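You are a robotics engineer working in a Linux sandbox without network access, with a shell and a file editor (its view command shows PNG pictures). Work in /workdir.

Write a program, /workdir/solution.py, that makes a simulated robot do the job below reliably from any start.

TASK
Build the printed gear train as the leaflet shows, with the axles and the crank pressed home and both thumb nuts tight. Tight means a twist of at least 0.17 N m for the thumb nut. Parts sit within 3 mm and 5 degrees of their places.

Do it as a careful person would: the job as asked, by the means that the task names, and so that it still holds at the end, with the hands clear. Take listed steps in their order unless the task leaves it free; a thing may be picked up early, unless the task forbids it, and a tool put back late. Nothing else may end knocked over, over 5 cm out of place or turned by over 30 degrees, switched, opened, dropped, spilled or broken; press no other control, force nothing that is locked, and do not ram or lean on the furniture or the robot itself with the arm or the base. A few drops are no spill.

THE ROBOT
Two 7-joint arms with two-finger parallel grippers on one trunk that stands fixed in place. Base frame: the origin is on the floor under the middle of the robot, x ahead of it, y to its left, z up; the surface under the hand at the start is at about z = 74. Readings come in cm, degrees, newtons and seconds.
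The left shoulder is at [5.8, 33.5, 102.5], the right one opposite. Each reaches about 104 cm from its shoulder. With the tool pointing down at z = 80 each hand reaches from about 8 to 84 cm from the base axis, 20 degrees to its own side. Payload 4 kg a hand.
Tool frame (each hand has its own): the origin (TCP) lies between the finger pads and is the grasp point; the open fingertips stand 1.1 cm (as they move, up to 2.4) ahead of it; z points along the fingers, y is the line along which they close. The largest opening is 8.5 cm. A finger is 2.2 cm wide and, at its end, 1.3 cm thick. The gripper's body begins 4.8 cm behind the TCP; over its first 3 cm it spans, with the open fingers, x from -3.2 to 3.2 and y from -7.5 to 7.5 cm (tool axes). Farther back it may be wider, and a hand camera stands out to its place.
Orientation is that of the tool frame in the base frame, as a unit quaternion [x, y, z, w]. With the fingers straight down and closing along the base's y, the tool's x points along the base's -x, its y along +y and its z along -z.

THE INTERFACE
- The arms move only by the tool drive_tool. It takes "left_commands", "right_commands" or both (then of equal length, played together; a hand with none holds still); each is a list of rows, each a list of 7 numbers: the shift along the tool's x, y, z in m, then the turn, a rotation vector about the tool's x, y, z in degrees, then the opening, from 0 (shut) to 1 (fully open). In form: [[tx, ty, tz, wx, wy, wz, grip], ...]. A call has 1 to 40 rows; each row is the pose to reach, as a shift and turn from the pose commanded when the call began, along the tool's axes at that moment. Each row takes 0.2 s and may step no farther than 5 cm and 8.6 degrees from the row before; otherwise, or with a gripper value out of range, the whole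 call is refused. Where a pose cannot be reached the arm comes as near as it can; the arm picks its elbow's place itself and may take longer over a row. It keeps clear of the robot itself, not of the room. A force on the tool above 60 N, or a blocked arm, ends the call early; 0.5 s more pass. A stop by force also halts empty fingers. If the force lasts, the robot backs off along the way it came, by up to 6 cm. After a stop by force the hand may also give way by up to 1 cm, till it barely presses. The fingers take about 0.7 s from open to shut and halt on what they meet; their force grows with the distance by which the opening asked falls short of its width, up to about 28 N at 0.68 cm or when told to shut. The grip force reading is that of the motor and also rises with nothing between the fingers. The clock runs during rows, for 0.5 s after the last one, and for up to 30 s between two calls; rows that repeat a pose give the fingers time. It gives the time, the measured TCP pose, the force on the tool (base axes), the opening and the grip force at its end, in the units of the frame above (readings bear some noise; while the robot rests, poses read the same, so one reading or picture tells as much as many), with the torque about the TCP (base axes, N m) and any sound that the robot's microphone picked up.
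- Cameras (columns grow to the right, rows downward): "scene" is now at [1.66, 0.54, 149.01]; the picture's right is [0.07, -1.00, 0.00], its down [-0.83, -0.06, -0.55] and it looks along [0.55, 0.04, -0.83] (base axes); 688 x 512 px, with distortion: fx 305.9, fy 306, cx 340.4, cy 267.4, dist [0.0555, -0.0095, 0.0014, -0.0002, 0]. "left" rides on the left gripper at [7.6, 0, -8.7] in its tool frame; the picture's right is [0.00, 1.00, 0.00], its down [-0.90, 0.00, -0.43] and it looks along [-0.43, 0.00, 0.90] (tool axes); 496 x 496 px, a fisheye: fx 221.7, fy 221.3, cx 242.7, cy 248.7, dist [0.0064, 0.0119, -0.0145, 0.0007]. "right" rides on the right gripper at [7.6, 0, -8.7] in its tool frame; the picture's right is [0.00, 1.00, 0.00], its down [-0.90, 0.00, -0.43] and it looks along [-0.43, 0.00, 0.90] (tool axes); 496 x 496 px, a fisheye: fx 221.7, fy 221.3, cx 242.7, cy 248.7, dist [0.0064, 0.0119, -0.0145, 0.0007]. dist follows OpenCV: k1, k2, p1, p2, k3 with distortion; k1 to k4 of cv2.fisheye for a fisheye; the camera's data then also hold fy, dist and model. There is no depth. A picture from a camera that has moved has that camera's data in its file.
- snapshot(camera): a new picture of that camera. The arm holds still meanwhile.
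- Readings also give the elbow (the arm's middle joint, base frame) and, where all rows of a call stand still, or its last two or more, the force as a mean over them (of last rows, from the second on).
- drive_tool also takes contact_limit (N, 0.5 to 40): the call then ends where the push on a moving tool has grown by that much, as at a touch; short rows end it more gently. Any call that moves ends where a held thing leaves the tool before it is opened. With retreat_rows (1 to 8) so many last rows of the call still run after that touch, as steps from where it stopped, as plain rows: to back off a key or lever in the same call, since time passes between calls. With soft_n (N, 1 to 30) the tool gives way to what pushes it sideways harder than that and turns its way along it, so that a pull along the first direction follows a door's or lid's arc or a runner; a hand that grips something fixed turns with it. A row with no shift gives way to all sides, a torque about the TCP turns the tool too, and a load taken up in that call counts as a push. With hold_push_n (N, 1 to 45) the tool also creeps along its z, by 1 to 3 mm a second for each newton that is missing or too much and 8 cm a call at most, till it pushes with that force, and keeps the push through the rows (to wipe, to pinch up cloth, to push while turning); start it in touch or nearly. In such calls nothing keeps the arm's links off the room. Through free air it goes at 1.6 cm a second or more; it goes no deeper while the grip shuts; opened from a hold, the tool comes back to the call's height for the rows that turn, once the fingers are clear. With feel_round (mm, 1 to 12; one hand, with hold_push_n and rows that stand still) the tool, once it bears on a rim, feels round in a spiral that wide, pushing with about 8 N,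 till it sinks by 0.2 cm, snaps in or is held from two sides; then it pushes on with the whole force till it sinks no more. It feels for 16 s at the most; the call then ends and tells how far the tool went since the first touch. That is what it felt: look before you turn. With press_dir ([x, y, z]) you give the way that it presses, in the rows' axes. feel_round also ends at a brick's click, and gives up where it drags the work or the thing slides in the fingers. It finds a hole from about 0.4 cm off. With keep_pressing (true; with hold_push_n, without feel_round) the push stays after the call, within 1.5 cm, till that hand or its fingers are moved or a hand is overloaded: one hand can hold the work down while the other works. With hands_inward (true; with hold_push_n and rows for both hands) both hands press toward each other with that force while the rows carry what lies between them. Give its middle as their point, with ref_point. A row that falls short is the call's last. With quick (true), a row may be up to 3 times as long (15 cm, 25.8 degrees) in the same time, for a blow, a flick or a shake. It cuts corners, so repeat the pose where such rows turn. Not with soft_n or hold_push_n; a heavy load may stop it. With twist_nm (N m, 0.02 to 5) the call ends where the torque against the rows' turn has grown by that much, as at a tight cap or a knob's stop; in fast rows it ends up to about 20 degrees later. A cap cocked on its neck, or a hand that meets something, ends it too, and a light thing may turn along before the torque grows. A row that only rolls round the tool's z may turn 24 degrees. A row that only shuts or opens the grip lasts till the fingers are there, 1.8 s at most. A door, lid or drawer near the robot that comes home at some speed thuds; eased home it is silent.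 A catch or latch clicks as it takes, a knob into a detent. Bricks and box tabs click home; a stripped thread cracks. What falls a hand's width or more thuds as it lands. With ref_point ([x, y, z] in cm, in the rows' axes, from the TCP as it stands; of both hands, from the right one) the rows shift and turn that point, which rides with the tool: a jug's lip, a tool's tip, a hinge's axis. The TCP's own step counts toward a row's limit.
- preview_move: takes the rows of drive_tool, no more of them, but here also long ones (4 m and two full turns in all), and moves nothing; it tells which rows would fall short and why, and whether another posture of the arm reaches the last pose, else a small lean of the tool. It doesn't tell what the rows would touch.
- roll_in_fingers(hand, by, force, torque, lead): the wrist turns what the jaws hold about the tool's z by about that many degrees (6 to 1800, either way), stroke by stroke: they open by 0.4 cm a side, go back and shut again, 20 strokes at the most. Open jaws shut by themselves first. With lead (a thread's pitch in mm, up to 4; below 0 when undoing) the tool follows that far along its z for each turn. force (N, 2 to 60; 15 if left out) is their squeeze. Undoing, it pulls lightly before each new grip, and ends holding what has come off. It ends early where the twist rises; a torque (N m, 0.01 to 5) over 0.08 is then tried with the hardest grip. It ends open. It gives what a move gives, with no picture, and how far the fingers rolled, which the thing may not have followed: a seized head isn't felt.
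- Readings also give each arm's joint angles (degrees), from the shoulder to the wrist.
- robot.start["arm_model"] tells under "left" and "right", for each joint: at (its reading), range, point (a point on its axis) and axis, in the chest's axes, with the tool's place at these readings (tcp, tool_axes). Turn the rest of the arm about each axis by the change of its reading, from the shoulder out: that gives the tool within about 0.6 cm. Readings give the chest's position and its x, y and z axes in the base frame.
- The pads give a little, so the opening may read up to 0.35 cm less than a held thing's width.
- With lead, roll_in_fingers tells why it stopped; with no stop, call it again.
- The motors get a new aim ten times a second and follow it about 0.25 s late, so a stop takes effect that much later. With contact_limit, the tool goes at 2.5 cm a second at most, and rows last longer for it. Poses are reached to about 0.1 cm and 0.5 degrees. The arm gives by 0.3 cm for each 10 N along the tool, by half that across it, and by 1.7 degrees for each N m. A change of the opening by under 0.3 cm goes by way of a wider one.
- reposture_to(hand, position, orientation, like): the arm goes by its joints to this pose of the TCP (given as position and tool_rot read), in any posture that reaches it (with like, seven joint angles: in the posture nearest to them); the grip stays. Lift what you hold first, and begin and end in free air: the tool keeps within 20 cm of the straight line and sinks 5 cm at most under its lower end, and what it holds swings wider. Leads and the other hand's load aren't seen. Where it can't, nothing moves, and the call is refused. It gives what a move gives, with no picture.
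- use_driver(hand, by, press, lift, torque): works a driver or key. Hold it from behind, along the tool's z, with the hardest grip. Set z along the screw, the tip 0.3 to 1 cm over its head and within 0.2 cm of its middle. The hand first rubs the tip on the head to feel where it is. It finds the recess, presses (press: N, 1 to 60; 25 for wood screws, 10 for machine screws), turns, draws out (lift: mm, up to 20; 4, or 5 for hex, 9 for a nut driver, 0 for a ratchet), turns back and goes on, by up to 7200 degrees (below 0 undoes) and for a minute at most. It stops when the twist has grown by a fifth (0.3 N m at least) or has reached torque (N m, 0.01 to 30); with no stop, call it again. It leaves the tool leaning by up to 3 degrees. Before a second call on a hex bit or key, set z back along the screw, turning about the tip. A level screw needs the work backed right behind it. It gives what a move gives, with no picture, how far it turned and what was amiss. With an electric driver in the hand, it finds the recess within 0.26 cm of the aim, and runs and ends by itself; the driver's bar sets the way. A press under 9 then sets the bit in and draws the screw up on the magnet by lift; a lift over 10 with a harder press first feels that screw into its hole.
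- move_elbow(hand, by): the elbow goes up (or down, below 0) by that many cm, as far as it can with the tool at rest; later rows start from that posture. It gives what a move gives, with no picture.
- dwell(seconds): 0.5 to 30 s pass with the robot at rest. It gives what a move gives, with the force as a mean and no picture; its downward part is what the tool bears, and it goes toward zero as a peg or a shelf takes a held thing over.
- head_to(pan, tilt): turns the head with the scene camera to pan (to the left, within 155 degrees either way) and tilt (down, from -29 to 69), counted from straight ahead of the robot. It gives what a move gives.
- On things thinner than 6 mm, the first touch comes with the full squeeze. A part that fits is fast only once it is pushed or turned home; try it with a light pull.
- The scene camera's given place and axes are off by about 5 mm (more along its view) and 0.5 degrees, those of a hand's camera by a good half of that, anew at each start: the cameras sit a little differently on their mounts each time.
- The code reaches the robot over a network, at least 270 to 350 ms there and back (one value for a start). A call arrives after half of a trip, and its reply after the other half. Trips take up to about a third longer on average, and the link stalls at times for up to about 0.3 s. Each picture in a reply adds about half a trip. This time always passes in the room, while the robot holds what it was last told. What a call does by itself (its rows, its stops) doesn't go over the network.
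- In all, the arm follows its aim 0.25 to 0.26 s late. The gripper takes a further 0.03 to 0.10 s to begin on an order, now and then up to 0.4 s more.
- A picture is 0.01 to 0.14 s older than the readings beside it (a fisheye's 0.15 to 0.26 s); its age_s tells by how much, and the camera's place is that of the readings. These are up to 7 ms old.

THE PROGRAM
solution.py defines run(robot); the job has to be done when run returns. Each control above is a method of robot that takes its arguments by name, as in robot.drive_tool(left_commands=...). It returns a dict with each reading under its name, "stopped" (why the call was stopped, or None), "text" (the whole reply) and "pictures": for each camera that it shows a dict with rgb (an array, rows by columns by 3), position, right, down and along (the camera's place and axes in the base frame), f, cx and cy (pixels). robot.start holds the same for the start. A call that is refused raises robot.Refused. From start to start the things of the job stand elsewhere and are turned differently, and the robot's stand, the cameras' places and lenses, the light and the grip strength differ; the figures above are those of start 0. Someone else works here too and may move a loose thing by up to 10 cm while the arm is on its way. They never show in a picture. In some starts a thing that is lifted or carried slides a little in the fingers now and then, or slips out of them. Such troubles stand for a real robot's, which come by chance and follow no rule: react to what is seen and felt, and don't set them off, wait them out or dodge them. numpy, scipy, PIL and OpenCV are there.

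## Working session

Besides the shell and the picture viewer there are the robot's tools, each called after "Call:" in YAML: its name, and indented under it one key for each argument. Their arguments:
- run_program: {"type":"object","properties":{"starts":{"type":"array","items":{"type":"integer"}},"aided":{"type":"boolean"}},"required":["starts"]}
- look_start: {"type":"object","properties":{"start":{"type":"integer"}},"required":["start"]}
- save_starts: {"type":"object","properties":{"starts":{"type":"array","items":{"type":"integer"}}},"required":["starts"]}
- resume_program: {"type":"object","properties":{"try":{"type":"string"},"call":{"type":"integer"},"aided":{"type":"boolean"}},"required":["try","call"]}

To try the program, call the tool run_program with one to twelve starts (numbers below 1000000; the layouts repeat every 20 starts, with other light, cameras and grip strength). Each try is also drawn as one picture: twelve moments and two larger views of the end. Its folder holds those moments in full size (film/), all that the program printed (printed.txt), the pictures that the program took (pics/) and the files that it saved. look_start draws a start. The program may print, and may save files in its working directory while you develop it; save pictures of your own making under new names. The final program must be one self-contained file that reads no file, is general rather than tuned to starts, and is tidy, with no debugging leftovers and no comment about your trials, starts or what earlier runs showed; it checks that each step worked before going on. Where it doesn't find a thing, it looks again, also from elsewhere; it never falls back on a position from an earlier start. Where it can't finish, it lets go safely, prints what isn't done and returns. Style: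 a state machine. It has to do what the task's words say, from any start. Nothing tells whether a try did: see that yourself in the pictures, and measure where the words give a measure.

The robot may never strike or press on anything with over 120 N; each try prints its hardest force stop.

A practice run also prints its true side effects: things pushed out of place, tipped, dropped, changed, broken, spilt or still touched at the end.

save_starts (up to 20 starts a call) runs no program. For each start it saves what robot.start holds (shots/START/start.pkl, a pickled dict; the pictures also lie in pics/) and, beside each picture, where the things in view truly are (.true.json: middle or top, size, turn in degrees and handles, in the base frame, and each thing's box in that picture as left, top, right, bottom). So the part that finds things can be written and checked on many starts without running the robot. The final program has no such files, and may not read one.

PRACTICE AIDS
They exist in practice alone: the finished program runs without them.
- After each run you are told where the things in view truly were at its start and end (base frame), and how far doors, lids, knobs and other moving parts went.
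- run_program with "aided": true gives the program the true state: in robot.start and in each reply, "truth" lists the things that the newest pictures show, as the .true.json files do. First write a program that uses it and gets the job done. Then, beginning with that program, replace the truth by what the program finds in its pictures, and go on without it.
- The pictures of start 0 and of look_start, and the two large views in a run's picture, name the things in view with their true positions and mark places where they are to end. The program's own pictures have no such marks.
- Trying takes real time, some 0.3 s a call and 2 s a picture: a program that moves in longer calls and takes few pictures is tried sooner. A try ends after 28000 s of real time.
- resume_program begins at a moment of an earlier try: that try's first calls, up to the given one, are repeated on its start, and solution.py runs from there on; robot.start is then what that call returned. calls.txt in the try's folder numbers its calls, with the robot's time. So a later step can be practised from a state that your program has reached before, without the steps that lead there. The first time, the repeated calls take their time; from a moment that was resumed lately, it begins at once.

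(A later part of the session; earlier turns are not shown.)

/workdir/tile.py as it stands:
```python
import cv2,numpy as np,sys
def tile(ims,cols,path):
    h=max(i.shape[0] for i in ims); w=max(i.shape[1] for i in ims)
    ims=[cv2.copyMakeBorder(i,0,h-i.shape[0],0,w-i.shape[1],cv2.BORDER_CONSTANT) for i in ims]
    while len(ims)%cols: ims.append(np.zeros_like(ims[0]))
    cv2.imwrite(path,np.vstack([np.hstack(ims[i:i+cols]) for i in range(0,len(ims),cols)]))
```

```bash
cd /workdir; cat src/50_hand.py src/60_plan.py
```

```text
class Hand:
    """One arm. Rows are relative to the commanded pose, so that pose is tracked here as aim and turn."""

    FULL_OPENING = 8.6
    UPPER_ARM, FOREARM, WRIST_TO_TCP = 42.1, 31.4, 31.0
    PARKED_JOINTS = [-50.0, 26.0, -47.0, 95.0, 20.0, 68.0, 133.0]

    def __init__(self, robot, name):
        self.robot, self.name, self.reply = robot, name, robot.start
        self.side = 1 if name == "left" else -1
        self.shoulder = np.add(robot.start["chest position"], robot.start["arm_model"][name]["point"][1])
        self.parking = Pose((46, self.side * 46, 98), facing(self.side * 45))
        self.aim, self.turn, self.opening = self.position, self.rotation, self.width
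        self.mount, self.bias = np.zeros(6), np.zeros(3)
        self.holding = False

    def reading(self, key):
        return np.array(self.reply[f"{self.name}_{key}"], float)

    position = property(lambda self: self.reading("position"))
    rotation = property(lambda self: Rot.from_quat(self.reading("tool_rot")))
    pose = property(lambda self: Pose(self.position, self.rotation))
    commanded = property(lambda self: Pose(self.aim, self.turn))
    force = property(lambda self: self.reading("contact_force"))
    moment = property(lambda self: self.reading("moment"))
    snapped = property(lambda self: "snap" in self.reply["text"])
    width = property(lambda self: float(self.reading("gripper_width")))

    def look(self):
        return View(self.robot.snapshot(camera=self.name)["pictures"][self.name], self)

    def split(self, rotation):
        """An orientation as its lean and its yaw, the yaw counted the way that the wrist can roll."""
        lean = swing(-UP, rotation.apply(UP))
        yaw = bearing((lean.inv() * rotation).apply([-1, 0, 0]))
        return lean.as_rotvec(), self.side * ((self.side * yaw + 35) % 360 - 35)

    def strain(self, pose):
        """0 for an easy pose, more near the arm's limits, infinite beyond them."""
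        span = pose.p - self.WRIST_TO_TCP * pose.axis - self.shoulder
        length, across = np.linalg.norm(span), -self.side * pose.p[1]
        if not 26.8 < length < 72.4 or across > 24:
            return np.inf
        upward = UP - span * span[2] / length ** 2
        bend = np.arccos((length ** 2 + self.FOREARM ** 2 - self.UPPER_ARM ** 2) / (2 * length * self.FOREARM))
        forearm = span / length * np.cos(bend) - upward / np.linalg.norm(upward) * np.sin(bend)
        roll = self.side * (self.split(pose.r)[1] - 0.6 * bearing(span))
        if forearm @ pose.axis < np.cos(np.radians(111)) or not -5 < roll < 290:
            return np.inf
        return max(0, length - 66) / 3 + max(0, 31 - length) / 2 + max(0, across) / 15 + abs(roll - 100) / 100

    def steps(self, start, goal, pace):
        """Poses along a straight line, each within a row's limits of the one before."""
        (lean0, yaw0), (lean1, yaw1) = self.split(start.r), self.split(goal.r)
        degrees = abs(yaw1 - yaw0) + np.degrees(np.linalg.norm(lean1 - lean0))
        count = int(max(1, np.ceil(np.linalg.norm(goal.p - start.p) / pace - 1e-6), np.ceil(degrees / 8.2)))
        return [Pose(start.p + (goal.p - start.p) * t,
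                     Rot.from_rotvec(lean0 + (lean1 - lean0) * t) * facing(yaw0 + (yaw1 - yaw0) * t))
                for t in np.arange(1, count + 1) / count]

    def play(self, poses, **options):
        """Drives through the poses, in as many calls as it takes. Returns why it stopped, or None."""
        while poses:
            rows, back = [], self.turn.inv()
            for pose in poses[:40]:
                turn = (back * pose.r).as_rotvec(degrees=True)
                if np.linalg.norm(turn) > 170:
                    break
                rows.append([*(back.apply(pose.p - self.aim) / 100), *turn, min(1.0, self.opening / self.FULL_OPENING)])
            goal, poses = poses[len(rows) - 1], poses[len(rows):]
            self.reply = self.robot.drive_tool(**{f"{self.name}_commands": rows}, **options)
            stopped, short = self.reply["stopped"], "out of reach" in self.reply["text"]
            if stopped or short or "hold_push_n" in options:
                self.adopt()
            else:
                self.track(goal)
            if self.holding and self.width < 0.3:
                self.holding = False
                raise Slipped(f"a part slipped out of the {self.name} hand")
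            if stopped:
                return stopped
            if short and not poses and (np.linalg.norm(goal.p - self.aim) > 0.5 or (goal.r * self.turn.inv()).magnitude() > 0.04):
                raise OutOfReach(f"the {self.name} hand cannot reach its goal")
        return None

    def adopt(self):
        """After a stop the commanded pose is where the tool is, and deeper by what the arm gives."""
        self.aim, self.turn = self.position - 0.05 * max(0.0, self.force[2]) * UP, self.rotation

    def track(self, goal):
        """In free air a part of the difference between the goal and the reading is put down to drift."""
        self.aim, self.turn = goal.p, goal.r
        if np.linalg.norm(self.force) < 2.5:
            self.aim = self.aim + 0.45 * (self.position - self.aim)
            self.turn = Rot.from_rotvec(0.4 * (self.rotation * self.turn.inv()).as_rotvec()) * self.turn

    def follow(self, legs, **options):
        """Goes through (pose, cm a row) legs."""
        poses = [self.commanded]
        for goal, pace in legs:
            poses += self.steps(poses[-1], goal, pace)
        return self.play(poses[1:], **options)

    def travel(self, legs):
        """Like follow, through free air."""
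        stopped = self.follow(legs)
        if stopped:
            raise Trouble(f"the {self.name} hand was stopped on its way: {stopped}")

    def shift(self, by, pace=1.0, **options):
        return self.follow([(Pose(self.aim + by, self.turn), pace)], **options)

    def stay(self, rows=2, **options):
        return self.play([self.commanded] * rows, **options)

    def settle(self, goal, within=0.1):
        """Corrects the last fraction of a millimetre."""
        for _ in range(3):
            if np.linalg.norm((self.position - goal.p) * [1, 1, 0.4]) < within and (goal.r * self.rotation.inv()).magnitude() < 0.007:
                return
            self.follow([(goal, 1.0)])

    def set_opening(self, opening):
        self.opening, self.holding = opening, False
        self.stay()

    def roll(self, by, torque):
        """Screws on what is between the fingers. Returns why that ended early, or None."""
        self.reply = self.robot.roll_in_fingers(hand=self.name, by=by, torque=torque, lead=1.0)
        self.opening, self.holding = self.width, False
        self.adopt()
        return self.reply["stopped"]

    def take_posture(self):
        """Brings the arm to its parking pose in its usual posture."""
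        self.reply = self.robot.reposture_to(hand=self.name, position=list(self.parking.p),
                                             orientation=list(self.parking.r.as_quat()), like=self.PARKED_JOINTS)
        self.adopt()


TRAVEL = TABLE + 12.0
GAP = 1.4
DETOUR = 8.0


@lru_cache(maxsize=None)
def gripper_points(width):
    return np.vstack([box(low, high, np.ceil(np.abs(np.subtract(high, low)) / spacing).astype(int) + 1)
                      for (low, high), spacing in zip(gripper_boxes(width), [0.7, 1.2, 1.5] * 2 + [2.0] * 3)])


def pitch_of(up):
    """How far the tool leans toward its camera's side from a direction given in its own axes."""
    return float(np.degrees(np.arctan2(-up[0], -up[2])))


class Grasp:
    """A way to take a part: with which hand and hold, where the tool goes, and how the part then sits in it.

    Set down with the tool at the pitch `release`, the part ends upright if `rights` and else as it lay."""

    def __init__(self, hand, part, hold, pose, tool):
        self.hand, self.hold, self.tool = hand, hold, tool
        self.held = tool.inverse() * pose
        self.pitch = pitch_of(self.held.axis)
        self.release = float(np.clip(self.pitch, -75, 45))
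        self.tilt_left = abs(self.pitch - self.release)
        self.rights = self.tilt_left < (72 if part.kind == "gear" else 1)
        if not self.rights:
            self.release = pitch_of(tool.r.inv().apply(UP))
        self.direct, self.cost = False, 0.0


class Planner:
    """Chooses grasps, places and ways for one part by the arms' reach and by what stands in the way."""

    def __init__(self, bench, hands, part):
        self.bench, self.hands, self.part = bench, hands, part
        heights = bench.heights(but=[part])
        self.near, self.wide = (cv2.dilate(heights, cv2.getStructuringElement(cv2.MORPH_ELLIPSE, (n, n))) for n in (3, 9))

    def overlap(self, heights, points):
        """How deep the points lie in the things on the table; below 0 where they are clear of them."""
        return float((TABLE + heights[self.bench.grid.index(points)] - points[:, 2]).max())

    def crowding(self, tool, opening):
        """0 where the gripper has room, about 1 where it is close to something, far more where it hits."""
        points = tool(gripper_points(round(opening, 1))) - 0.05 * UP
        return sum(weight * np.clip(self.overlap(heights, points), 0, 3) for heights, weight in ((self.near, 8), (self.wide, 1)))

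    def way(self, hand, goal, held=None):
        """Legs to the goal: up, across and down. A part is carried slowly and no higher than need be."""
        pace, body = 4.5, gripper_points(round(max(hand.opening, hand.width), 1))
        if held:
            pace, body = 2.5, np.vstack([body, held(self.part.points)])
        start = Pose(at(hand.aim, 0), hand.turn)
        poses = [start] + hand.steps(start, Pose(at(goal.p, 0), goal.r), pace)
        need = np.array([self.overlap(self.wide, pose(body)) + 1.2 for pose in poses])
        need = np.clip(maximum_filter1d(need, 3), TABLE if held else TRAVEL, TABLE + 28)
        need[[0, -1]] = np.maximum(need[[0, -1]], [hand.aim[2], goal.p[2]])
        levels = np.minimum(np.maximum.accumulate(need), np.maximum.accumulate(need[::-1])[::-1])
        legs = [(Pose(at(pose.p, level), pose.r), pace) for pose, level in zip(poses, levels)]
        rise, descent = [(legs[0][0], 2.0), legs[0]], [legs[-1], (goal, 2.0)]
        return rise * bool(levels[0] > hand.aim[2] + 0.3) + legs[1:] + descent[int(levels[-1] < goal.p[2] + 0.3):]

    def effort(self, hand, tool, hold):
        """The cost of going down to this pose."""
        strain = max(hand.strain(tool), hand.strain(Pose(at(tool.p, max(TRAVEL, tool.p[2])), tool.r)))
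        return strain if np.isinf(strain) else strain + self.crowding(tool, hold.width + GAP)

    def tool_on(self, pose, hold, rotation):
        """Where the tool, turned this way, holds the part without touching the table."""
        pitch, tip = pitch_of(rotation.inv().apply(pose.axis)), tip_length(hold.width)
        if self.part.kind == "gear" and abs(pitch) > 45:
            pad, height = [0, 0, tip - 0.7], 0.4
        else:
            corner = 0.75 * np.clip(pitch / 20, -1, 1)
            pad, height = [corner, 0, tip], hold.height + (1.1 - abs(corner)) * abs(np.sin(np.radians(pitch)))
        tool = Pose(pose([hold.x, 0, height]) - rotation.apply(pad), rotation)
        lowest = tool(box((-1.1, -hold.width / 2 - 1.3, tip), (1.1, hold.width / 2 + 1.3, tip)))[:, 2].min()
        return Pose(tool.p + UP * max(0.0, TABLE + 0.15 - lowest), rotation)

    @staticmethod
    def orientations(pose):
        """Tool orientations whose fingers close square to the part's axis."""
        if pose.tilt < 30:
            return [pose.r * facing(yaw, pitch) for yaw in range(0, 360, 15) for pitch in (0, -15, 15, -30)]
        yaws = np.arange(0, 360, 30 if pose.tilt > 172 else 180) + bearing(pose.axis)
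        return [facing(yaw, pitch) for yaw in yaws for pitch in (0, 16, 28, 40, 47, -20, -46, -65)]

    def grasps(self, pose):
        part, ends = self.part, [pose]
        if part.reversible and pose.tilt > 45:
            ends.append(pose * Pose(2 * part.middle, Rot.from_euler("x", np.pi)))
        holds = part.holds[-1:] if part.kind == "gear" and pose.tilt > 45 else part.holds
        for end, hold in product(ends, holds):
            for rotation in self.orientations(end):
                if abs((end.r.inv() * rotation).apply([0, 1, 0])[0]) > np.sin(np.radians(hold.slack)) + 1e-6:
                    continue
                tool = self.tool_on(end, hold, rotation)
                for hand in self.hands:
                    effort = self.effort(hand, tool, hold)
                    if np.isfinite(effort):
                        grasp = Grasp(hand, part, hold, end, tool)
                        grasp.cost = effort + abs(hold.x) / 2 + (180 - tool.tilt) / 20 + abs(grasp.release) / 30
                        grasp.cost += grasp.tilt_left / 40 if grasp.rights else DETOUR
                        yield grasp

    def over_seat(self, hand, held):
        """The cost and the tool's pose with the held part on its seat, the fingers closing across the base."""
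        part, seat, options = self.part, self.bench.base * self.part.seat, []
        square = spin(-held.inverse().yaw if part.round else 0)
        for turn in (0, 180, 20, -20, 160, 200) if part.round else (0,):
            tool = seat * Pose((0, 0, 0), spin(turn) * square) * held.inverse()
            above = Pose(tool.p + UP * (TABLE + STUD_TOP + 1.4 - seat.p[2]), tool.r)
            options.append((max(hand.strain(tool), hand.strain(above)) + 2 * (turn % 180 > 0), tool))
        return min(options, key=lambda option: option[0])

    def best_grasp(self, pose, tried=()):
        """The best grasp, where possible one from which the part can go straight to its seat."""
        grasps, best = list(self.grasps(pose)), None
        for grasp in grasps:
            grasp.cost += 3 * sum(grasp.hand is old.hand and grasp.hold == old.hold
                                  and (grasp.tool.r * old.tool.r.inv()).magnitude() < 0.4 for old in tried)
        for grasp in sorted(grasps, key=lambda grasp: grasp.cost):
            if best and grasp.cost > best.cost:
                break
            square = grasp.hold.for_fitting and pose.tilt < 4 and (abs(grasp.pitch) < 1 or self.part.kind == "bridge")
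            fitting = self.over_seat(grasp.hand, grasp.held)[0] if square else np.inf
            grasp.direct = bool(np.isfinite(fitting))
            grasp.cost += fitting if grasp.direct else DETOUR
            best = grasp if best is None or grasp.cost < best.cost else best
        return best

    def rest_for(self, grasp, held):
        """A free place where the held part can be set down so that it can be taken again in a better way."""
        bench, part, grid, hand = self.bench, self.part, self.bench.grid, grasp.hand
        free = bench.bare & (self.near == 0)
        room = cv2.distanceTransform(free.astype(np.uint8), cv2.DIST_L2, 3)[::7, ::7] * grid.cell
        places, seat = grid.xy[::7, ::7], bench.base(part.seat.p)
        cost = (np.linalg.norm(places - hand.aim[:2], axis=-1) + np.linalg.norm(places - seat[:2], axis=-1)) / 30
        cost += 0.5 * (7 - np.minimum(room - 0.5 * min(part.radius, 3), 7))
        usable = (room > 3) & (np.abs(places[..., 0] - bench.base.p[0] - 8) < 20)
        best = (np.inf, None)
        for xy, price in sorted(zip(places[usable], cost[usable]), key=lambda option: option[1])[:60]:
            if price + 3 + DETOUR * (not grasp.rights) > best[0]:
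                break
            poses = [part.resting(xy, facing(yaw, grasp.release) * held.r) for yaw in range(0, 360, 30)]
            efforts = [self.effort(hand, pose * held.inverse(), grasp.hold)
                       + 20 * (self.overlap(self.wide, pose(part.points)) > 0.1) for pose in poses]
            for effort, pose in sorted(zip(efforts, poses), key=lambda option: option[0])[:1 if part.round and grasp.rights else 5]:
                after = part.resting(xy, spin(pose.yaw)) if grasp.rights else pose
                again = self.best_grasp(after) if effort < 6 else None
                if again and (again.direct if grasp.rights else again.rights):
                    best = min(best, (price + effort + again.cost, pose), key=lambda option: option[0])
        if best[1] is None:
            raise Trouble(f"there is no free place for the {part.name}")
        return best[1]
```

```bash
cd /workdir; cat src/70_job.py src/dev_common.py src/dev_run.py
```

```text
NUT_TORQUE = 0.25


class Job:
    """The state machine. Each state is a method that returns the next state."""

    def __init__(self, robot):
        self.robot, self.bench = robot, Bench()
        self.hands = [Hand(robot, "left"), Hand(robot, "right")]
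        self.hand, self.calibrated = self.hands[0], False
        self.part = self.grasp = self.held = self.trouble = None
        self.tried, self.setbacks, self.surveys = [], 0, 0

    def run(self):
        state = self.prepare
        while state:
            try:
                state = state()
            except (Trouble, self.robot.Refused) as trouble:
                state = self.note(trouble)

    def note(self, trouble):
        print(f"Setback: {trouble}.")
        self.trouble, self.setbacks = trouble, self.setbacks + 1
        return self.recover if self.setbacks <= 10 else self.give_up

    # Moving and looking

    def planner(self):
        return Planner(self.bench, self.hands, self.part)

    def go(self, goal):
        self.hand.travel(self.planner().way(self.hand, goal, self.held if self.hand.holding else None))

    def rise(self, level=TRAVEL):
        if self.hand.aim[2] < level - 0.3:
            self.hand.shift(UP * (level - self.hand.aim[2]), 1.5)

    def park(self, hand):
        self.hand = hand
        if np.linalg.norm(hand.aim - hand.parking.p) > 2:
            self.go(hand.parking)
            if np.abs(hand.reading("joint angles") - hand.PARKED_JOINTS).max() > 20:
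                hand.take_posture()

    def use(self, hand):
        self.park(self.hands[1 - self.hands.index(hand)])
        self.hand = hand

    def look_from(self, poses):
        """A picture from the first of the poses that the hand can get to, in a list; empty if there is none."""
        hand, planner = self.hand, self.planner()
        for pose in poses:
            if hand.strain(pose) + 9 * planner.crowding(pose, hand.opening) < 9:
                try:
                    self.go(pose)
                except OutOfReach:
                    hand.adopt()
                return [hand.look()]
        return []

    def look_down_on(self, point, beyond=0.0):
        """A picture from as nearly over the point as the hand can get, or from a little short of it."""
        rotation = self.grasp.tool.r
        upright = facing(self.hand.split(rotation)[1])
        poses = [Pose(at(point - share * r.apply(CAMERA_IN_TOOL + [beyond, 0, 0]), TRAVEL + lift), r)
                 for lift in (0, 5) for share in (1, 0.7, 0.4, 0) for r in (upright, rotation)]
        views = self.look_from(poses)
        if not views:
            raise Lost(f"the {self.part.name} cannot be looked at")
        return views

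    def look_around(self, point):
        """Slanting pictures of a point from as many sides as the hand can get to."""
        hand, views = self.hand, []
        yaws = hand.side * np.arange(10, 290, 90)
        for yaw in yaws if hand.side * hand.split(hand.turn)[1] < 145 else yaws[::-1]:
            rotations = [facing(yaw, pitch) for pitch in (15, 0, -15)]
            views += self.look_from(Pose(at(point + r.apply([2, 0, -7]), TRAVEL), r) for r in rotations)
        return views

    def look_with_both(self, poses_of):
        views = []
        for hand in sorted(self.hands, key=lambda hand: hand is not self.hand):
            self.use(hand)
            hand.opening = hand.FULL_OPENING
            for pose in poses_of(hand):
                views += self.look_from([pose])
        return views

    def plan(self):
        self.grasp = self.planner().best_grasp(self.part.pose, self.tried)
        if self.grasp is None:
            raise Lost(f"no hand reaches the {self.part.name}")
        self.use(self.grasp.hand)
        self.hand.opening = self.grasp.hold.width + GAP

    def hover(self):
        """Holds the open fingers just over the part."""
        tool, part = self.grasp.tool, self.part
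        clearance = part.pose(part.points)[:, 2].max() + 1.2 - tool(gripper_points(round(self.hand.opening, 1)))[:, 2].min()
        pose = Pose(tool.p + UP * clearance, tool.r)
        if np.linalg.norm(pose.p - self.hand.aim) > 0.5 or (pose.r * self.hand.turn.inv()).magnitude() > 0.05:
            self.go(pose)
        return pose

    def close_on(self, tool):
        """Lowers the open fingers to this pose and grips the part."""
        hand, width = self.hand, self.grasp.hold.width
        stopped = hand.follow([(Pose(tool.p + 0.5 * UP, tool.r), 0.5), (tool, 0.2)], contact_limit=4)
        if stopped and hand.position[2] > tool.p[2] + 0.3:
            raise Lost(f"the fingers met something beside the {self.part.name}")
        hand.set_opening(0)
        if abs(hand.width - width) > 0.35:
            raise Lost(f"the fingers did not close on the {self.part.name}")
        hand.holding = self.part.handled = True

    def let_go(self):
        self.hand.set_opening(self.grasp.hold.width + 1.1)
        self.rise(TRAVEL + 2.5 * (self.part.kind == "crank"))

    def raised(self, by, turn=0.0, aside=(0, 0)):
        """The tool's pose with the part so far above its seat, turned about its axis and shifted aside."""
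        seat = self.bench.base * self.part.seat
        return seat * Pose(at(aside, by), spin(turn)) * seat.inverse() * self.goal

    def gap(self):
        """How far the held part still is from its seat."""
        return float(self.hand.position[2] - self.goal.p[2])

    def mouth(self):
        """How far the part is from its seat when it meets its post."""
        return self.part.entry - self.part.seat.p[2]

    def stir(self, top, bottom, radius, turn=0.0):
        """Lowers the part a little in a widening spiral, so that posts find their holes."""
        share, angle = np.arange(1, 41) / 40, np.arange(40) * np.pi / 4
        width = np.minimum(np.minimum(1.0, 1.15 * share), 8 * (1 - share))
        self.hand.play([self.raised(top + (bottom - top) * t, turn * w * np.sin(0.37 * a), radius * w * np.array([np.cos(a), np.sin(a)]))
                        for t, a, w in zip(share, angle, width)])

    # Finding and taking

    def prepare(self):
        for hand in self.hands:
            hand.take_posture()
        return self.survey

    def survey(self):
        """Looks over the whole table and finds the base, the rack and the parts that are still loose."""
        bench, aside = self.bench, (0, 5, -5)[self.surveys % 3]
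        self.surveys += 1

        def row(hand, x):
            return [Pose((x, hand.side * (y - aside), 96), facing(hand.side * 20, 8)) for y in (35, 12)]

        def round_base(hand):
            turns = [(hand.side * yaw, pitch) for yaw, pitch in ((20, 22), (20, 0), (110, 0), (200, 0), (200, -22))]
            return [Pose(at(bench.base.p + facing(yaw).apply([0.3 * pitch, 0, 0]) - facing(yaw, pitch).apply(CAMERA_IN_TOOL), 89),
                         facing(yaw, pitch)) for yaw, pitch in (turns[1::2] if self.calibrated else turns)]

        views = self.look_with_both(lambda hand: row(hand, 45))
        bench.find_base(views)
        views += self.look_with_both(lambda hand: row(hand, min(bench.base.p[0] + 21, 68)) + round_base(hand))
        if not self.calibrated:
            base, agreeing = calibrate(self.hands, views, bench.BASE_RIM, bench.base)
            if agreeing < 0.75:
                raise Lost("the pictures of the base do not agree")
            bench.base, self.calibrated = Pose(at(base.p, TABLE), base.r), True
        bench.follow_base(views)
        bench.find_loose(views)
        return self.choose

    def choose(self):
        """Takes the next step of the leaflet."""
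        part = next((part for part in self.bench.parts if not part.fitted), None)
        if part is None:
            return self.finish
        if part is not self.part:
            self.part, self.tried, self.setbacks = part, [], 0
        if part.pose is None:
            raise Lost(f"the {part.name} is nowhere to be seen")
        return self.find

    def find(self):
        """Looks at the part from close by to learn exactly how it stands."""
        self.plan()
        return {"axle": self.find_axle, "bridge": self.find_bridge}.get(self.part.kind, self.find_painted)

    def find_axle(self):
        bench, part = self.bench, self.part
        top = part.pose(2 * part.middle)
        tops = axle_tops(self.look_down_on(top, 1.5)[0], top, 1.5)
        if not tops:
            raise Lost(f"{part.name} is not where it was")
        part.pose = Pose(tops[0] - 2 * part.middle)
        return self.pick

    def find_bridge(self):
        part = self.part
        views = self.look_down_on(part.pose([4, 0, 0])) + self.look_down_on(part.pose([AXLE_X[0], 0, 0]))
        part.pose = self.bench.measure_bridge(views, part.pose)
        return self.pick

    def find_painted(self):
        bench, part = self.bench, self.part
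        views = self.look_down_on(part.pose(part.middle))
        pose, overlap = bench.match(part, views, part.pose(part.middle))
        if overlap < 0.5:
            raise Lost(f"the {part.name} is not where it was")
        part.pose = pose
        if overlap > 0.75 and pose.tilt < 4 and not self.tried:
            self.plan()
            self.hover()
            views.append(self.hand.look())
            sliding = [X, Y] if part.round else [X, Y, YAW]
            free, overlaps = fit_outline(views, part, pose, sliding + [Z], reach=0.3)
            if min(overlaps) > 0.75 and abs(free.p[2] - TABLE) < 0.25:
                part.pose = fit_outline(views, part, pose, sliding, reach=0.2)[0]
                return self.pick
            if overlaps[1] < 0.3:
                raise Lost(f"the {part.name} has moved")
        part.pose, overlap = bench.examine(part, views + self.look_around(pose(part.middle)), pose(part.middle))
        if overlap < 0.68:
            bench.dismissed.append((part.kind, pose(part.middle)))
            raise Lost(f"what was taken for the {part.name} is something else")
        return self.pick

    def pick(self):
        self.plan()
        hand, part, grasp = self.hand, self.part, self.grasp
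        self.tried.append(grasp)
        hand.settle(self.hover(), 0.13)
        self.close_on(grasp.tool)
        self.held = hand.pose.inverse() * grasp.tool * grasp.held
        self.held = Pose(self.held.p * [1, 0, 1] + grasp.held.p * [0, 1, 0], grasp.held.r)
        if hand.shift(UP * 1.3, 0.5, contact_limit=12):
            raise Lost(f"the {part.name} does not come free")
        return self.offer if grasp.direct else self.set_down

    def set_down(self):
        """Stands the part on a free place, from where it can be taken in a better way."""
        hand, part = self.hand, self.part
        pose = self.planner().rest_for(self.grasp, self.held)
        tool = pose * self.held.inverse()
        self.go(Pose(tool.p + UP, tool.r))
        hand.follow([(Pose(tool.p - 0.8 * UP, tool.r), 0.1)], contact_limit=2)
        place = hand.pose(self.held(part.middle))
        part.pose, self.tried = part.resting(place, spin(pose.yaw) if self.grasp.rights else pose.r), []
        self.let_go()
        return self.find

    # Fitting

    def offer(self):
        """Carries the part to the base, measures both once more, and holds it just over its place."""
        bench, hand, part = self.bench, self.hand, self.part
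        self.goal = self.planner().over_seat(hand, self.held)[1]
        self.go(self.raised(self.mouth() + 1.3))
        view = hand.look()
        self.held = bench.in_hand(part, view, self.held)
        bench.follow_base([view.without([(view.tool * self.held)(solid) for solid in part.solids])])
        self.goal = self.planner().over_seat(hand, self.held)[1]
        hand.follow([(self.raised(self.mouth() + 0.5), 0.5)])
        hand.settle(self.raised(self.mouth() + 0.5))
        return self.lay_bridge if part.kind == "bridge" else self.enter

    def enter(self):
        """Lowers the part onto its post or into its hole, feeling for the way if it lands on the rim."""
        hand, part, mouth = self.hand, self.part, self.mouth()
        pressed = part.kind in ("axle", "crank")
        hand.follow([(self.raised(mouth - 0.45), 0.1)], contact_limit=2.5)
        if pressed or self.gap() > mouth - 0.33:
            hand.stay(4, hold_push_n=17 if pressed else 5 if part.kind == "nut" else 7, feel_round=4)
        if self.gap() > mouth - 0.33:
            raise Trouble(f"the {part.name} does not go in")
        if pressed:
            return self.check if hand.snapped and self.gap() < 0.3 else self.press
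        return self.screw if part.kind == "nut" else self.lower

    def lower(self):
        """Slides the part down its post. A gear that lands on teeth is lifted and turned a little."""
        hand, turn = self.hand, 0.0
        for next_turn in (4.5, 9.0, -4.5, 2.2, -6.7, 6.7, -2.2, 0.0):
            if self.gap() > 0.12:
                legs = [(self.raised(level, turn), pace) for level, pace in ((1.3, 0.35), (-0.2, 0.13)) if level < self.gap()]
                hand.follow(legs, contact_limit=3.5)
            if self.gap() < 0.35:
                break
            if self.part.kind == "gear" and self.gap() < 1.2:
                hand.follow([(self.raised(1.2, turn), 0.3), (self.raised(1.2, next_turn), 0.3)])
                turn = next_turn
            else:
                self.stir(self.gap() - 0.1, self.gap() - 0.3, 0.12)
        return self.check

    def lay_bridge(self):
        """Works the bridge over the studs and the pinion, and then over the axles."""
        hand, mouth = self.hand, self.mouth()
        hand.follow([(self.raised(mouth - 0.4), 0.05)], contact_limit=2)
        level = min(self.gap(), mouth + 0.15)
        for attempt in range(4):
            self.stir(level - 0.1 - 0.05 * attempt, level - 0.3 - 0.05 * attempt, 0.2 + 0.06 * attempt, 0.3 * attempt)
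            hand.follow([(self.raised(level - 0.5), 0.05)])
            hand.stay(3)
            if np.linalg.norm(hand.moment[:2]) < 0.12 and hand.force[2] < 1.5:
                break
        for attempt in range(4):
            hand.follow([(self.raised(-0.2), 0.08)], contact_limit=3)
            if self.gap() < 0.42:
                return self.check
            self.stir(self.gap() - 0.15 - 0.1 * attempt, self.gap() - 0.35 - 0.12 * attempt, 0.2 + 0.03 * attempt)
        raise Trouble("the bridge does not go down over the axles")

    def press(self):
        """Presses a part that has entered home with the closed fingertips."""
        hand, part = self.hand, self.part
        top = self.bench.base(part.seat.p + UP * part.painted[0][:, 2].max()) + UP * tip_length(0)
        self.let_go()
        hand.opening = 0
        hand.follow([(Pose(top + 1.8 * UP, hand.turn), 0.6)])
        hand.follow([(Pose(top - 0.3 * UP, hand.turn), 0.15)], contact_limit=3)
        hand.stay(8, hold_push_n=30)
        short = hand.position[2] - top[2]
        self.rise(TRAVEL + 2.5)
        if short > 0.2:
            raise Trouble(f"the {part.name} does not go home")
        return self.check

    def screw(self):
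        """Runs the thumb nut down its stud till it bears."""
        for _ in range(7):
            stopped = self.hand.roll(1800, NUT_TORQUE)
            if stopped and "torque" in stopped:
                return self.tighten
            if stopped:
                raise Lost(f"the {self.part.name} does not run down: {stopped}")
        raise Trouble(f"the {self.part.name} does not come tight")

    def tighten(self):
        return self.check

    def check(self):
        """Lets go and looks whether the part sits on its seat."""
        bench, part = self.bench, self.part
        self.let_go()
        if part.kind == "axle":
            bench.stocked = bench.stocked[1:]
        else:
            view = self.hand.look()
            bench.follow_base([view.without([(bench.base * part.seat)(solid) for solid in part.solids])])
            self.height = bench.height_on_post(part, view)
        part.fitted = True
        return self.choose

    # Setbacks and the end

    def recover(self):
        """Draws the hand back and decides where to go on."""
        hand = self.hand
        if hand.holding and not isinstance(self.trouble, Lost):
            hand.follow([(Pose(at(hand.aim, max(hand.aim[2], self.goal.p[2] + self.mouth() + 1.3)), hand.turn), 0.4)], contact_limit=10)
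            return self.offer if self.setbacks % 3 else self.set_down
        hand.set_opening(max(hand.width, self.grasp.hold.width if self.grasp else 0) + 1.1)
        self.rise()
        return self.survey

    def give_up(self):
        print("Not done:", ", ".join(part.name for part in self.bench.parts if not part.fitted))

    def finish(self):
        for hand in sorted(self.hands, key=lambda hand: hand is not self.hand):
            self.park(hand)
        print("The gear train is built.")


def run(robot):
    Job(robot).run()


import pickle as _pk, time as _tm, traceback as _tb
np.set_printoptions(precision=2, suppress=True, linewidth=200)
_LOG = open('log.txt', 'w'); _SH = open('shots.pks', 'wb'); _ST = dict(n=0, truth=[], last=None, tag='')
def log(*a): print(f"{(_ST['last'] or {}).get('time_s', 0):6.1f}", *a, file=_LOG, flush=True)
class Spy:
    def __init__(s, robot): s.r = robot; s.start = robot.start; s.Refused = robot.Refused; _ST['last'] = robot.start
    def __getattr__(s, name):
        f = getattr(s.r, name)
        def call(**kw):
            r = f(**kw)
            if name == 'snapshot':
                cam = kw['camera']; p = dict(r['pictures'][cam]); l = _ST['last']
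                p['rgb'] = cv2.imencode('.png', np.asarray(p['rgb']), [cv2.IMWRITE_PNG_COMPRESSION, 1])[1]
                p.update(tag=_ST['tag'], hand=cam, truth=r.get('truth'), t=l['time_s'])
                if cam != 'scene': p.update(tcp=np.array(l[cam + '_position']), quat=l[cam + '_tool_rot'], width=l[cam + '_gripper_width'])
                _pk.dump(p, _SH); _SH.flush(); _ST['truth'] = r.get('truth') or []; log('snap', _ST['n'], cam, _ST['tag']); _ST['n'] += 1
                return r
            if 'time_s' not in r: return r
            _ST['last'] = r
            h = kw.get('hand') or ('left' if 'left_commands' in kw else 'right')
            ex = [l for l in r['text'].split('\n') if not l.startswith(('time_s', 'left_', 'right_', 'chest', 'head', 'stopped')) and 'joints allow' not in l]
            o = {k: v for k, v in kw.items() if 'commands' not in k and k not in ('hand', 'position', 'orientation', 'like')}
            log(' ', h[0], len(kw.get(h + '_commands', [])) or name, o or '', np.array(r[h + '_position']), 'F', np.array(r[h + '_contact_force']), 'M', np.array(r[h + '_moment']), 'w', r[h + '_gripper_width'], 'q', np.array(r[h + '_joint angles']).astype(int), r['stopped'] or '', ex or '')
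            return r
        return call
def _true_of(part, near):
    names = {'axle': 'steel axle', 'spacer': 'gear spacer', 'pinion': 'drive pinion', 'pillar': 'bridge pillar', 'bridge': 'gear bridge', 'gear': 'gear', 'nut': 'nut', 'crank': 'crank'}
    T = [t for t in _ST['truth'] if t['name'].endswith(names[part.kind])]
    return min(T, key=lambda t: np.linalg.norm(np.array(t['centre']) - near)) if T else None
def drive(job, state=None):
    state = state or job.prepare
    while state:
        _ST['tag'] = f"{state.__name__} {job.part.name if job.part else ''}"; c0 = _tm.process_time()
        log('==', _ST['tag']); name = state.__name__
        try:
            state = state()
        except (Trouble, job.robot.Refused) as trouble:
            log('!! TROUBLE', type(trouble).__name__, trouble); print(f"{_ST['last']['time_s']:.0f}s {name}", end=' '); _ST['tag'] = 'recover'
            state = job.note(trouble)
            if job.surveys > 5 or _ST['last']['time_s'] > 2400: state = job.give_up
        except Exception:
            log(_tb.format_exc()); print(_tb.format_exc()[-700:]); return
        p = job.part
        if name == 'survey':
            log('  base', job.bench.base and (job.bench.base.p, round(job.bench.base.yaw, 2)), 'mounts', *[h.mount.round(3).tolist().__repr__().replace(',', '') for h in job.hands], job.hands[0].bias)
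            for q in job.bench.parts: log('   ', q.name, q.pose and (q.pose.p, round(q.pose.tilt), round(q.pose.yaw)), getattr(q, 'score', ''))
        if name.startswith('find_') and p.pose:
            t = _true_of(p, p.pose(p.middle)); log('  found', p.pose(p.middle), round(p.pose.tilt, 1), round(p.pose.yaw, 1), 'true', t and (t['centre'], t.get('tilt')))
        if name == 'check': log('  CHECK', p.name, getattr(job, 'height', ''), getattr(job.bench, 'last_overlap', ''))
        if name in ('enter', 'lower', 'lay_bridge'): log('  GAP', name, p.name, round(job.gap(), 2))
        if name == 'pick' and job.grasp: log('  grasp', job.grasp.hand.name, job.grasp.hold, round(job.grasp.pitch), job.grasp.direct, round(job.grasp.cost, 1))
        if name == 'offer':
            T = [t for t in _ST['truth'] if 'base' in t['name']]
            log('  base', job.bench.base.p, round(job.bench.base.yaw, 2), 'true', T and (T[0]['centre'], T[0].get('yaw')), 'held', job.held.p, job.held.r.as_rotvec(degrees=True), 'goal', job.goal.p)
        if _tm.process_time() - c0 > 2: log(f'  cpu {_tm.process_time() - c0:.1f}')
class J(Job):
    def tighten(self):
        hand = self.hand
        hand.set_opening(0); hand.stay(3); log('TW shut', hand.moment, hand.split(hand.rotation)[1])
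        for nm in (0.2, 0.28) if self.part.name[-1] == '1' else (0.2,):
            st = hand.play([Pose(hand.aim, spin(-0.4 * k) * hand.turn) for k in range(1, 21)], twist_nm=nm)
            m = hand.moment; hand.stay(3); log('TW', nm, st, m, hand.moment, round(hand.split(hand.rotation)[1], 2))
            hand.play([Pose(hand.aim, spin(0.4) * hand.turn)] * 3); log('TW back', hand.moment, round(hand.split(hand.rotation)[1], 2))
        return self.check
    def enter(self):
        nxt = Job.enter(self)
        return self.press if self.part.kind == 'crank' and nxt == self.check else nxt
def run(robot):
    drive(J(Spy(robot)))
```

```bash
cd /workdir; cat dv.py; ls runs | tail -30; ls runs/016_start44*
```

```text
import sys,glob,pickle,types,numpy as np,cv2
sys.path.insert(0,'/workdir')
from tile import tile
np.set_printoptions(precision=2,suppress=True,linewidth=200)
exec(''.join(open(f).read() for f in sorted(glob.glob('/workdir/src/[0-9]*.py'))))
class NS:
    def __init__(s,**k): s.__dict__.update(k)
def pks(run):
    d=glob.glob(f'/workdir/runs/{run}')[0]; import os
    if os.path.exists(d+'/shots.pkl'): return pickle.load(open(d+'/shots.pkl','rb'))
    S=[]; f=open(d+'/shots.pks','rb')
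    while True:
        try: p=pickle.load(f)
        except EOFError: return S
        p['rgb']=cv2.imdecode(p['rgb'],1); S.append(p)
def views(run,mounts=None,only=None):
    V=[]; H={h:NS(name=h,mount=np.zeros(6) if mounts is None else mounts[h],bias=np.zeros(3) if mounts is None else mounts.get('bias',np.zeros(3))) for h in('left','right')}
    for i,p in enumerate(pks(run)):
        if p['hand']=='scene': continue
        if only and not only(i,p): V.append(None); continue
        h=H.get(p['hand'])
        h.width,h.pose=p['width'],Pose(p['tcp'],Rot.from_quat(p['quat']))
        v=View(p,h); v.tag=p['tag']; v.truth=p['truth']; v.i=i; v.p=p; V.append(v)
    return V
DATA=['010_start8','010_start17']+['011_start%d'%s for s in(21,22,23,24,25,27,29,31,34,38,39)]
def crop(v,P,r=45,f=4):
    u=np.round(v.project(P)).astype(int); im=cv2.getRectSubPix(np.ascontiguousarray(v.rgb[...,::-1]),(2*r,2*r),(float(u[0]),float(u[1])))
    return cv2.resize(im,None,fx=f,fy=f,interpolation=cv2.INTER_CUBIC)
def label(im,t): cv2.putText(im,str(t),(4,16),0,.5,(0,0,255),1); return im
M=pickle.load(open('/workdir/mounts.pkl','rb'))
P={p.name:p for p in parts_in_order()}
def which(t):
    n=t['name'];h=t['size'][2]
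    if 'spacer' in n: return {0.9:'green spacer',1.8:'blue spacer',2.7:'purple spacer'}.get(h)
    return {'bridge pillar':'pillar 1','drive pinion':'pinion','output gear':'output gear','gear bridge':'bridge','steel axle':'axle 1'}.get(n)
def overlay(v,part,pose,r=45,f=4,mask=False):
    u=np.round(v.project(pose(part.middle))).astype(int); im=crop(v,pose(part.middle),r,f)
    if mask:
        m=(paint(v.balanced(),part.colour)*255*(0.4+0.6*v.valid)+40*~v.valid).clip(0,255).astype(np.uint8)
        im=cv2.cvtColor(cv2.resize(cv2.getRectSubPix(m,(2*r,2*r),(float(u[0]),float(u[1]))),None,fx=f,fy=f,interpolation=cv2.INTER_NEAREST),cv2.COLOR_GRAY2BGR)
    for s in part.solids:
        uv=(v.project(pose(s))-u+r)*f-.5
        cv2.polylines(im,[cv2.convexHull(np.round(uv*16).astype(np.int32))],True,(255,0,255),1,cv2.LINE_AA,4)
    return im
def runviews(run,only=None):
    import re
    d=glob.glob(f'/workdir/runs/{run}*')[0]
    l=[x for x in open(d+'/log.txt') if 'mounts' in x]
    m=None
    if l:
        a=re.findall(r'\[([^\]]*)\]',l[0].split('mounts')[1]); m={h:np.array(x.split(),float) for h,x in zip(('left','right'),a)}
        if len(a)>2: m['bias']=np.array(a[2].split(),float)
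    return views(d.split('/')[-1],m,(lambda i,p:i in only) if only is not None else None)
def sheet(ims,cols,name='a'):
    h=max(i.shape[0] for i in ims); w=max(i.shape[1] for i in ims); rows=-(-len(ims)//cols); S=np.zeros((rows*h,cols*w,3),np.uint8)
    for k,i in enumerate(ims): S[k//cols*h:k//cols*h+i.shape[0],k%cols*w:k%cols*w+i.shape[1]]=i
    cv2.imwrite(f'/workdir/v/{name}.png',S)
def whole(v,f=1): return label(cv2.resize(np.ascontiguousarray(v.rgb[...,::-1]),None,fx=f,fy=f,interpolation=cv2.INTER_AREA),f'{v.i} {v.tag}')
011_start26
011_start27
011_start29
011_start31
011_start34
011_start38
011_start39
012_start26
012_start6
013_start26
013_start31
014_start0
015_start0
015_start2
015_start3
015_start5
015_start7
015_start9
016_start41
016_start44
016_start46
016_start48
016_start50
016_start51
016_start52
016_start53
016_start54
016_start57
016_start58
016_start59
calls.txt
film
film.png
log.txt
pics
printed.txt
shots.pks
solution.py
```

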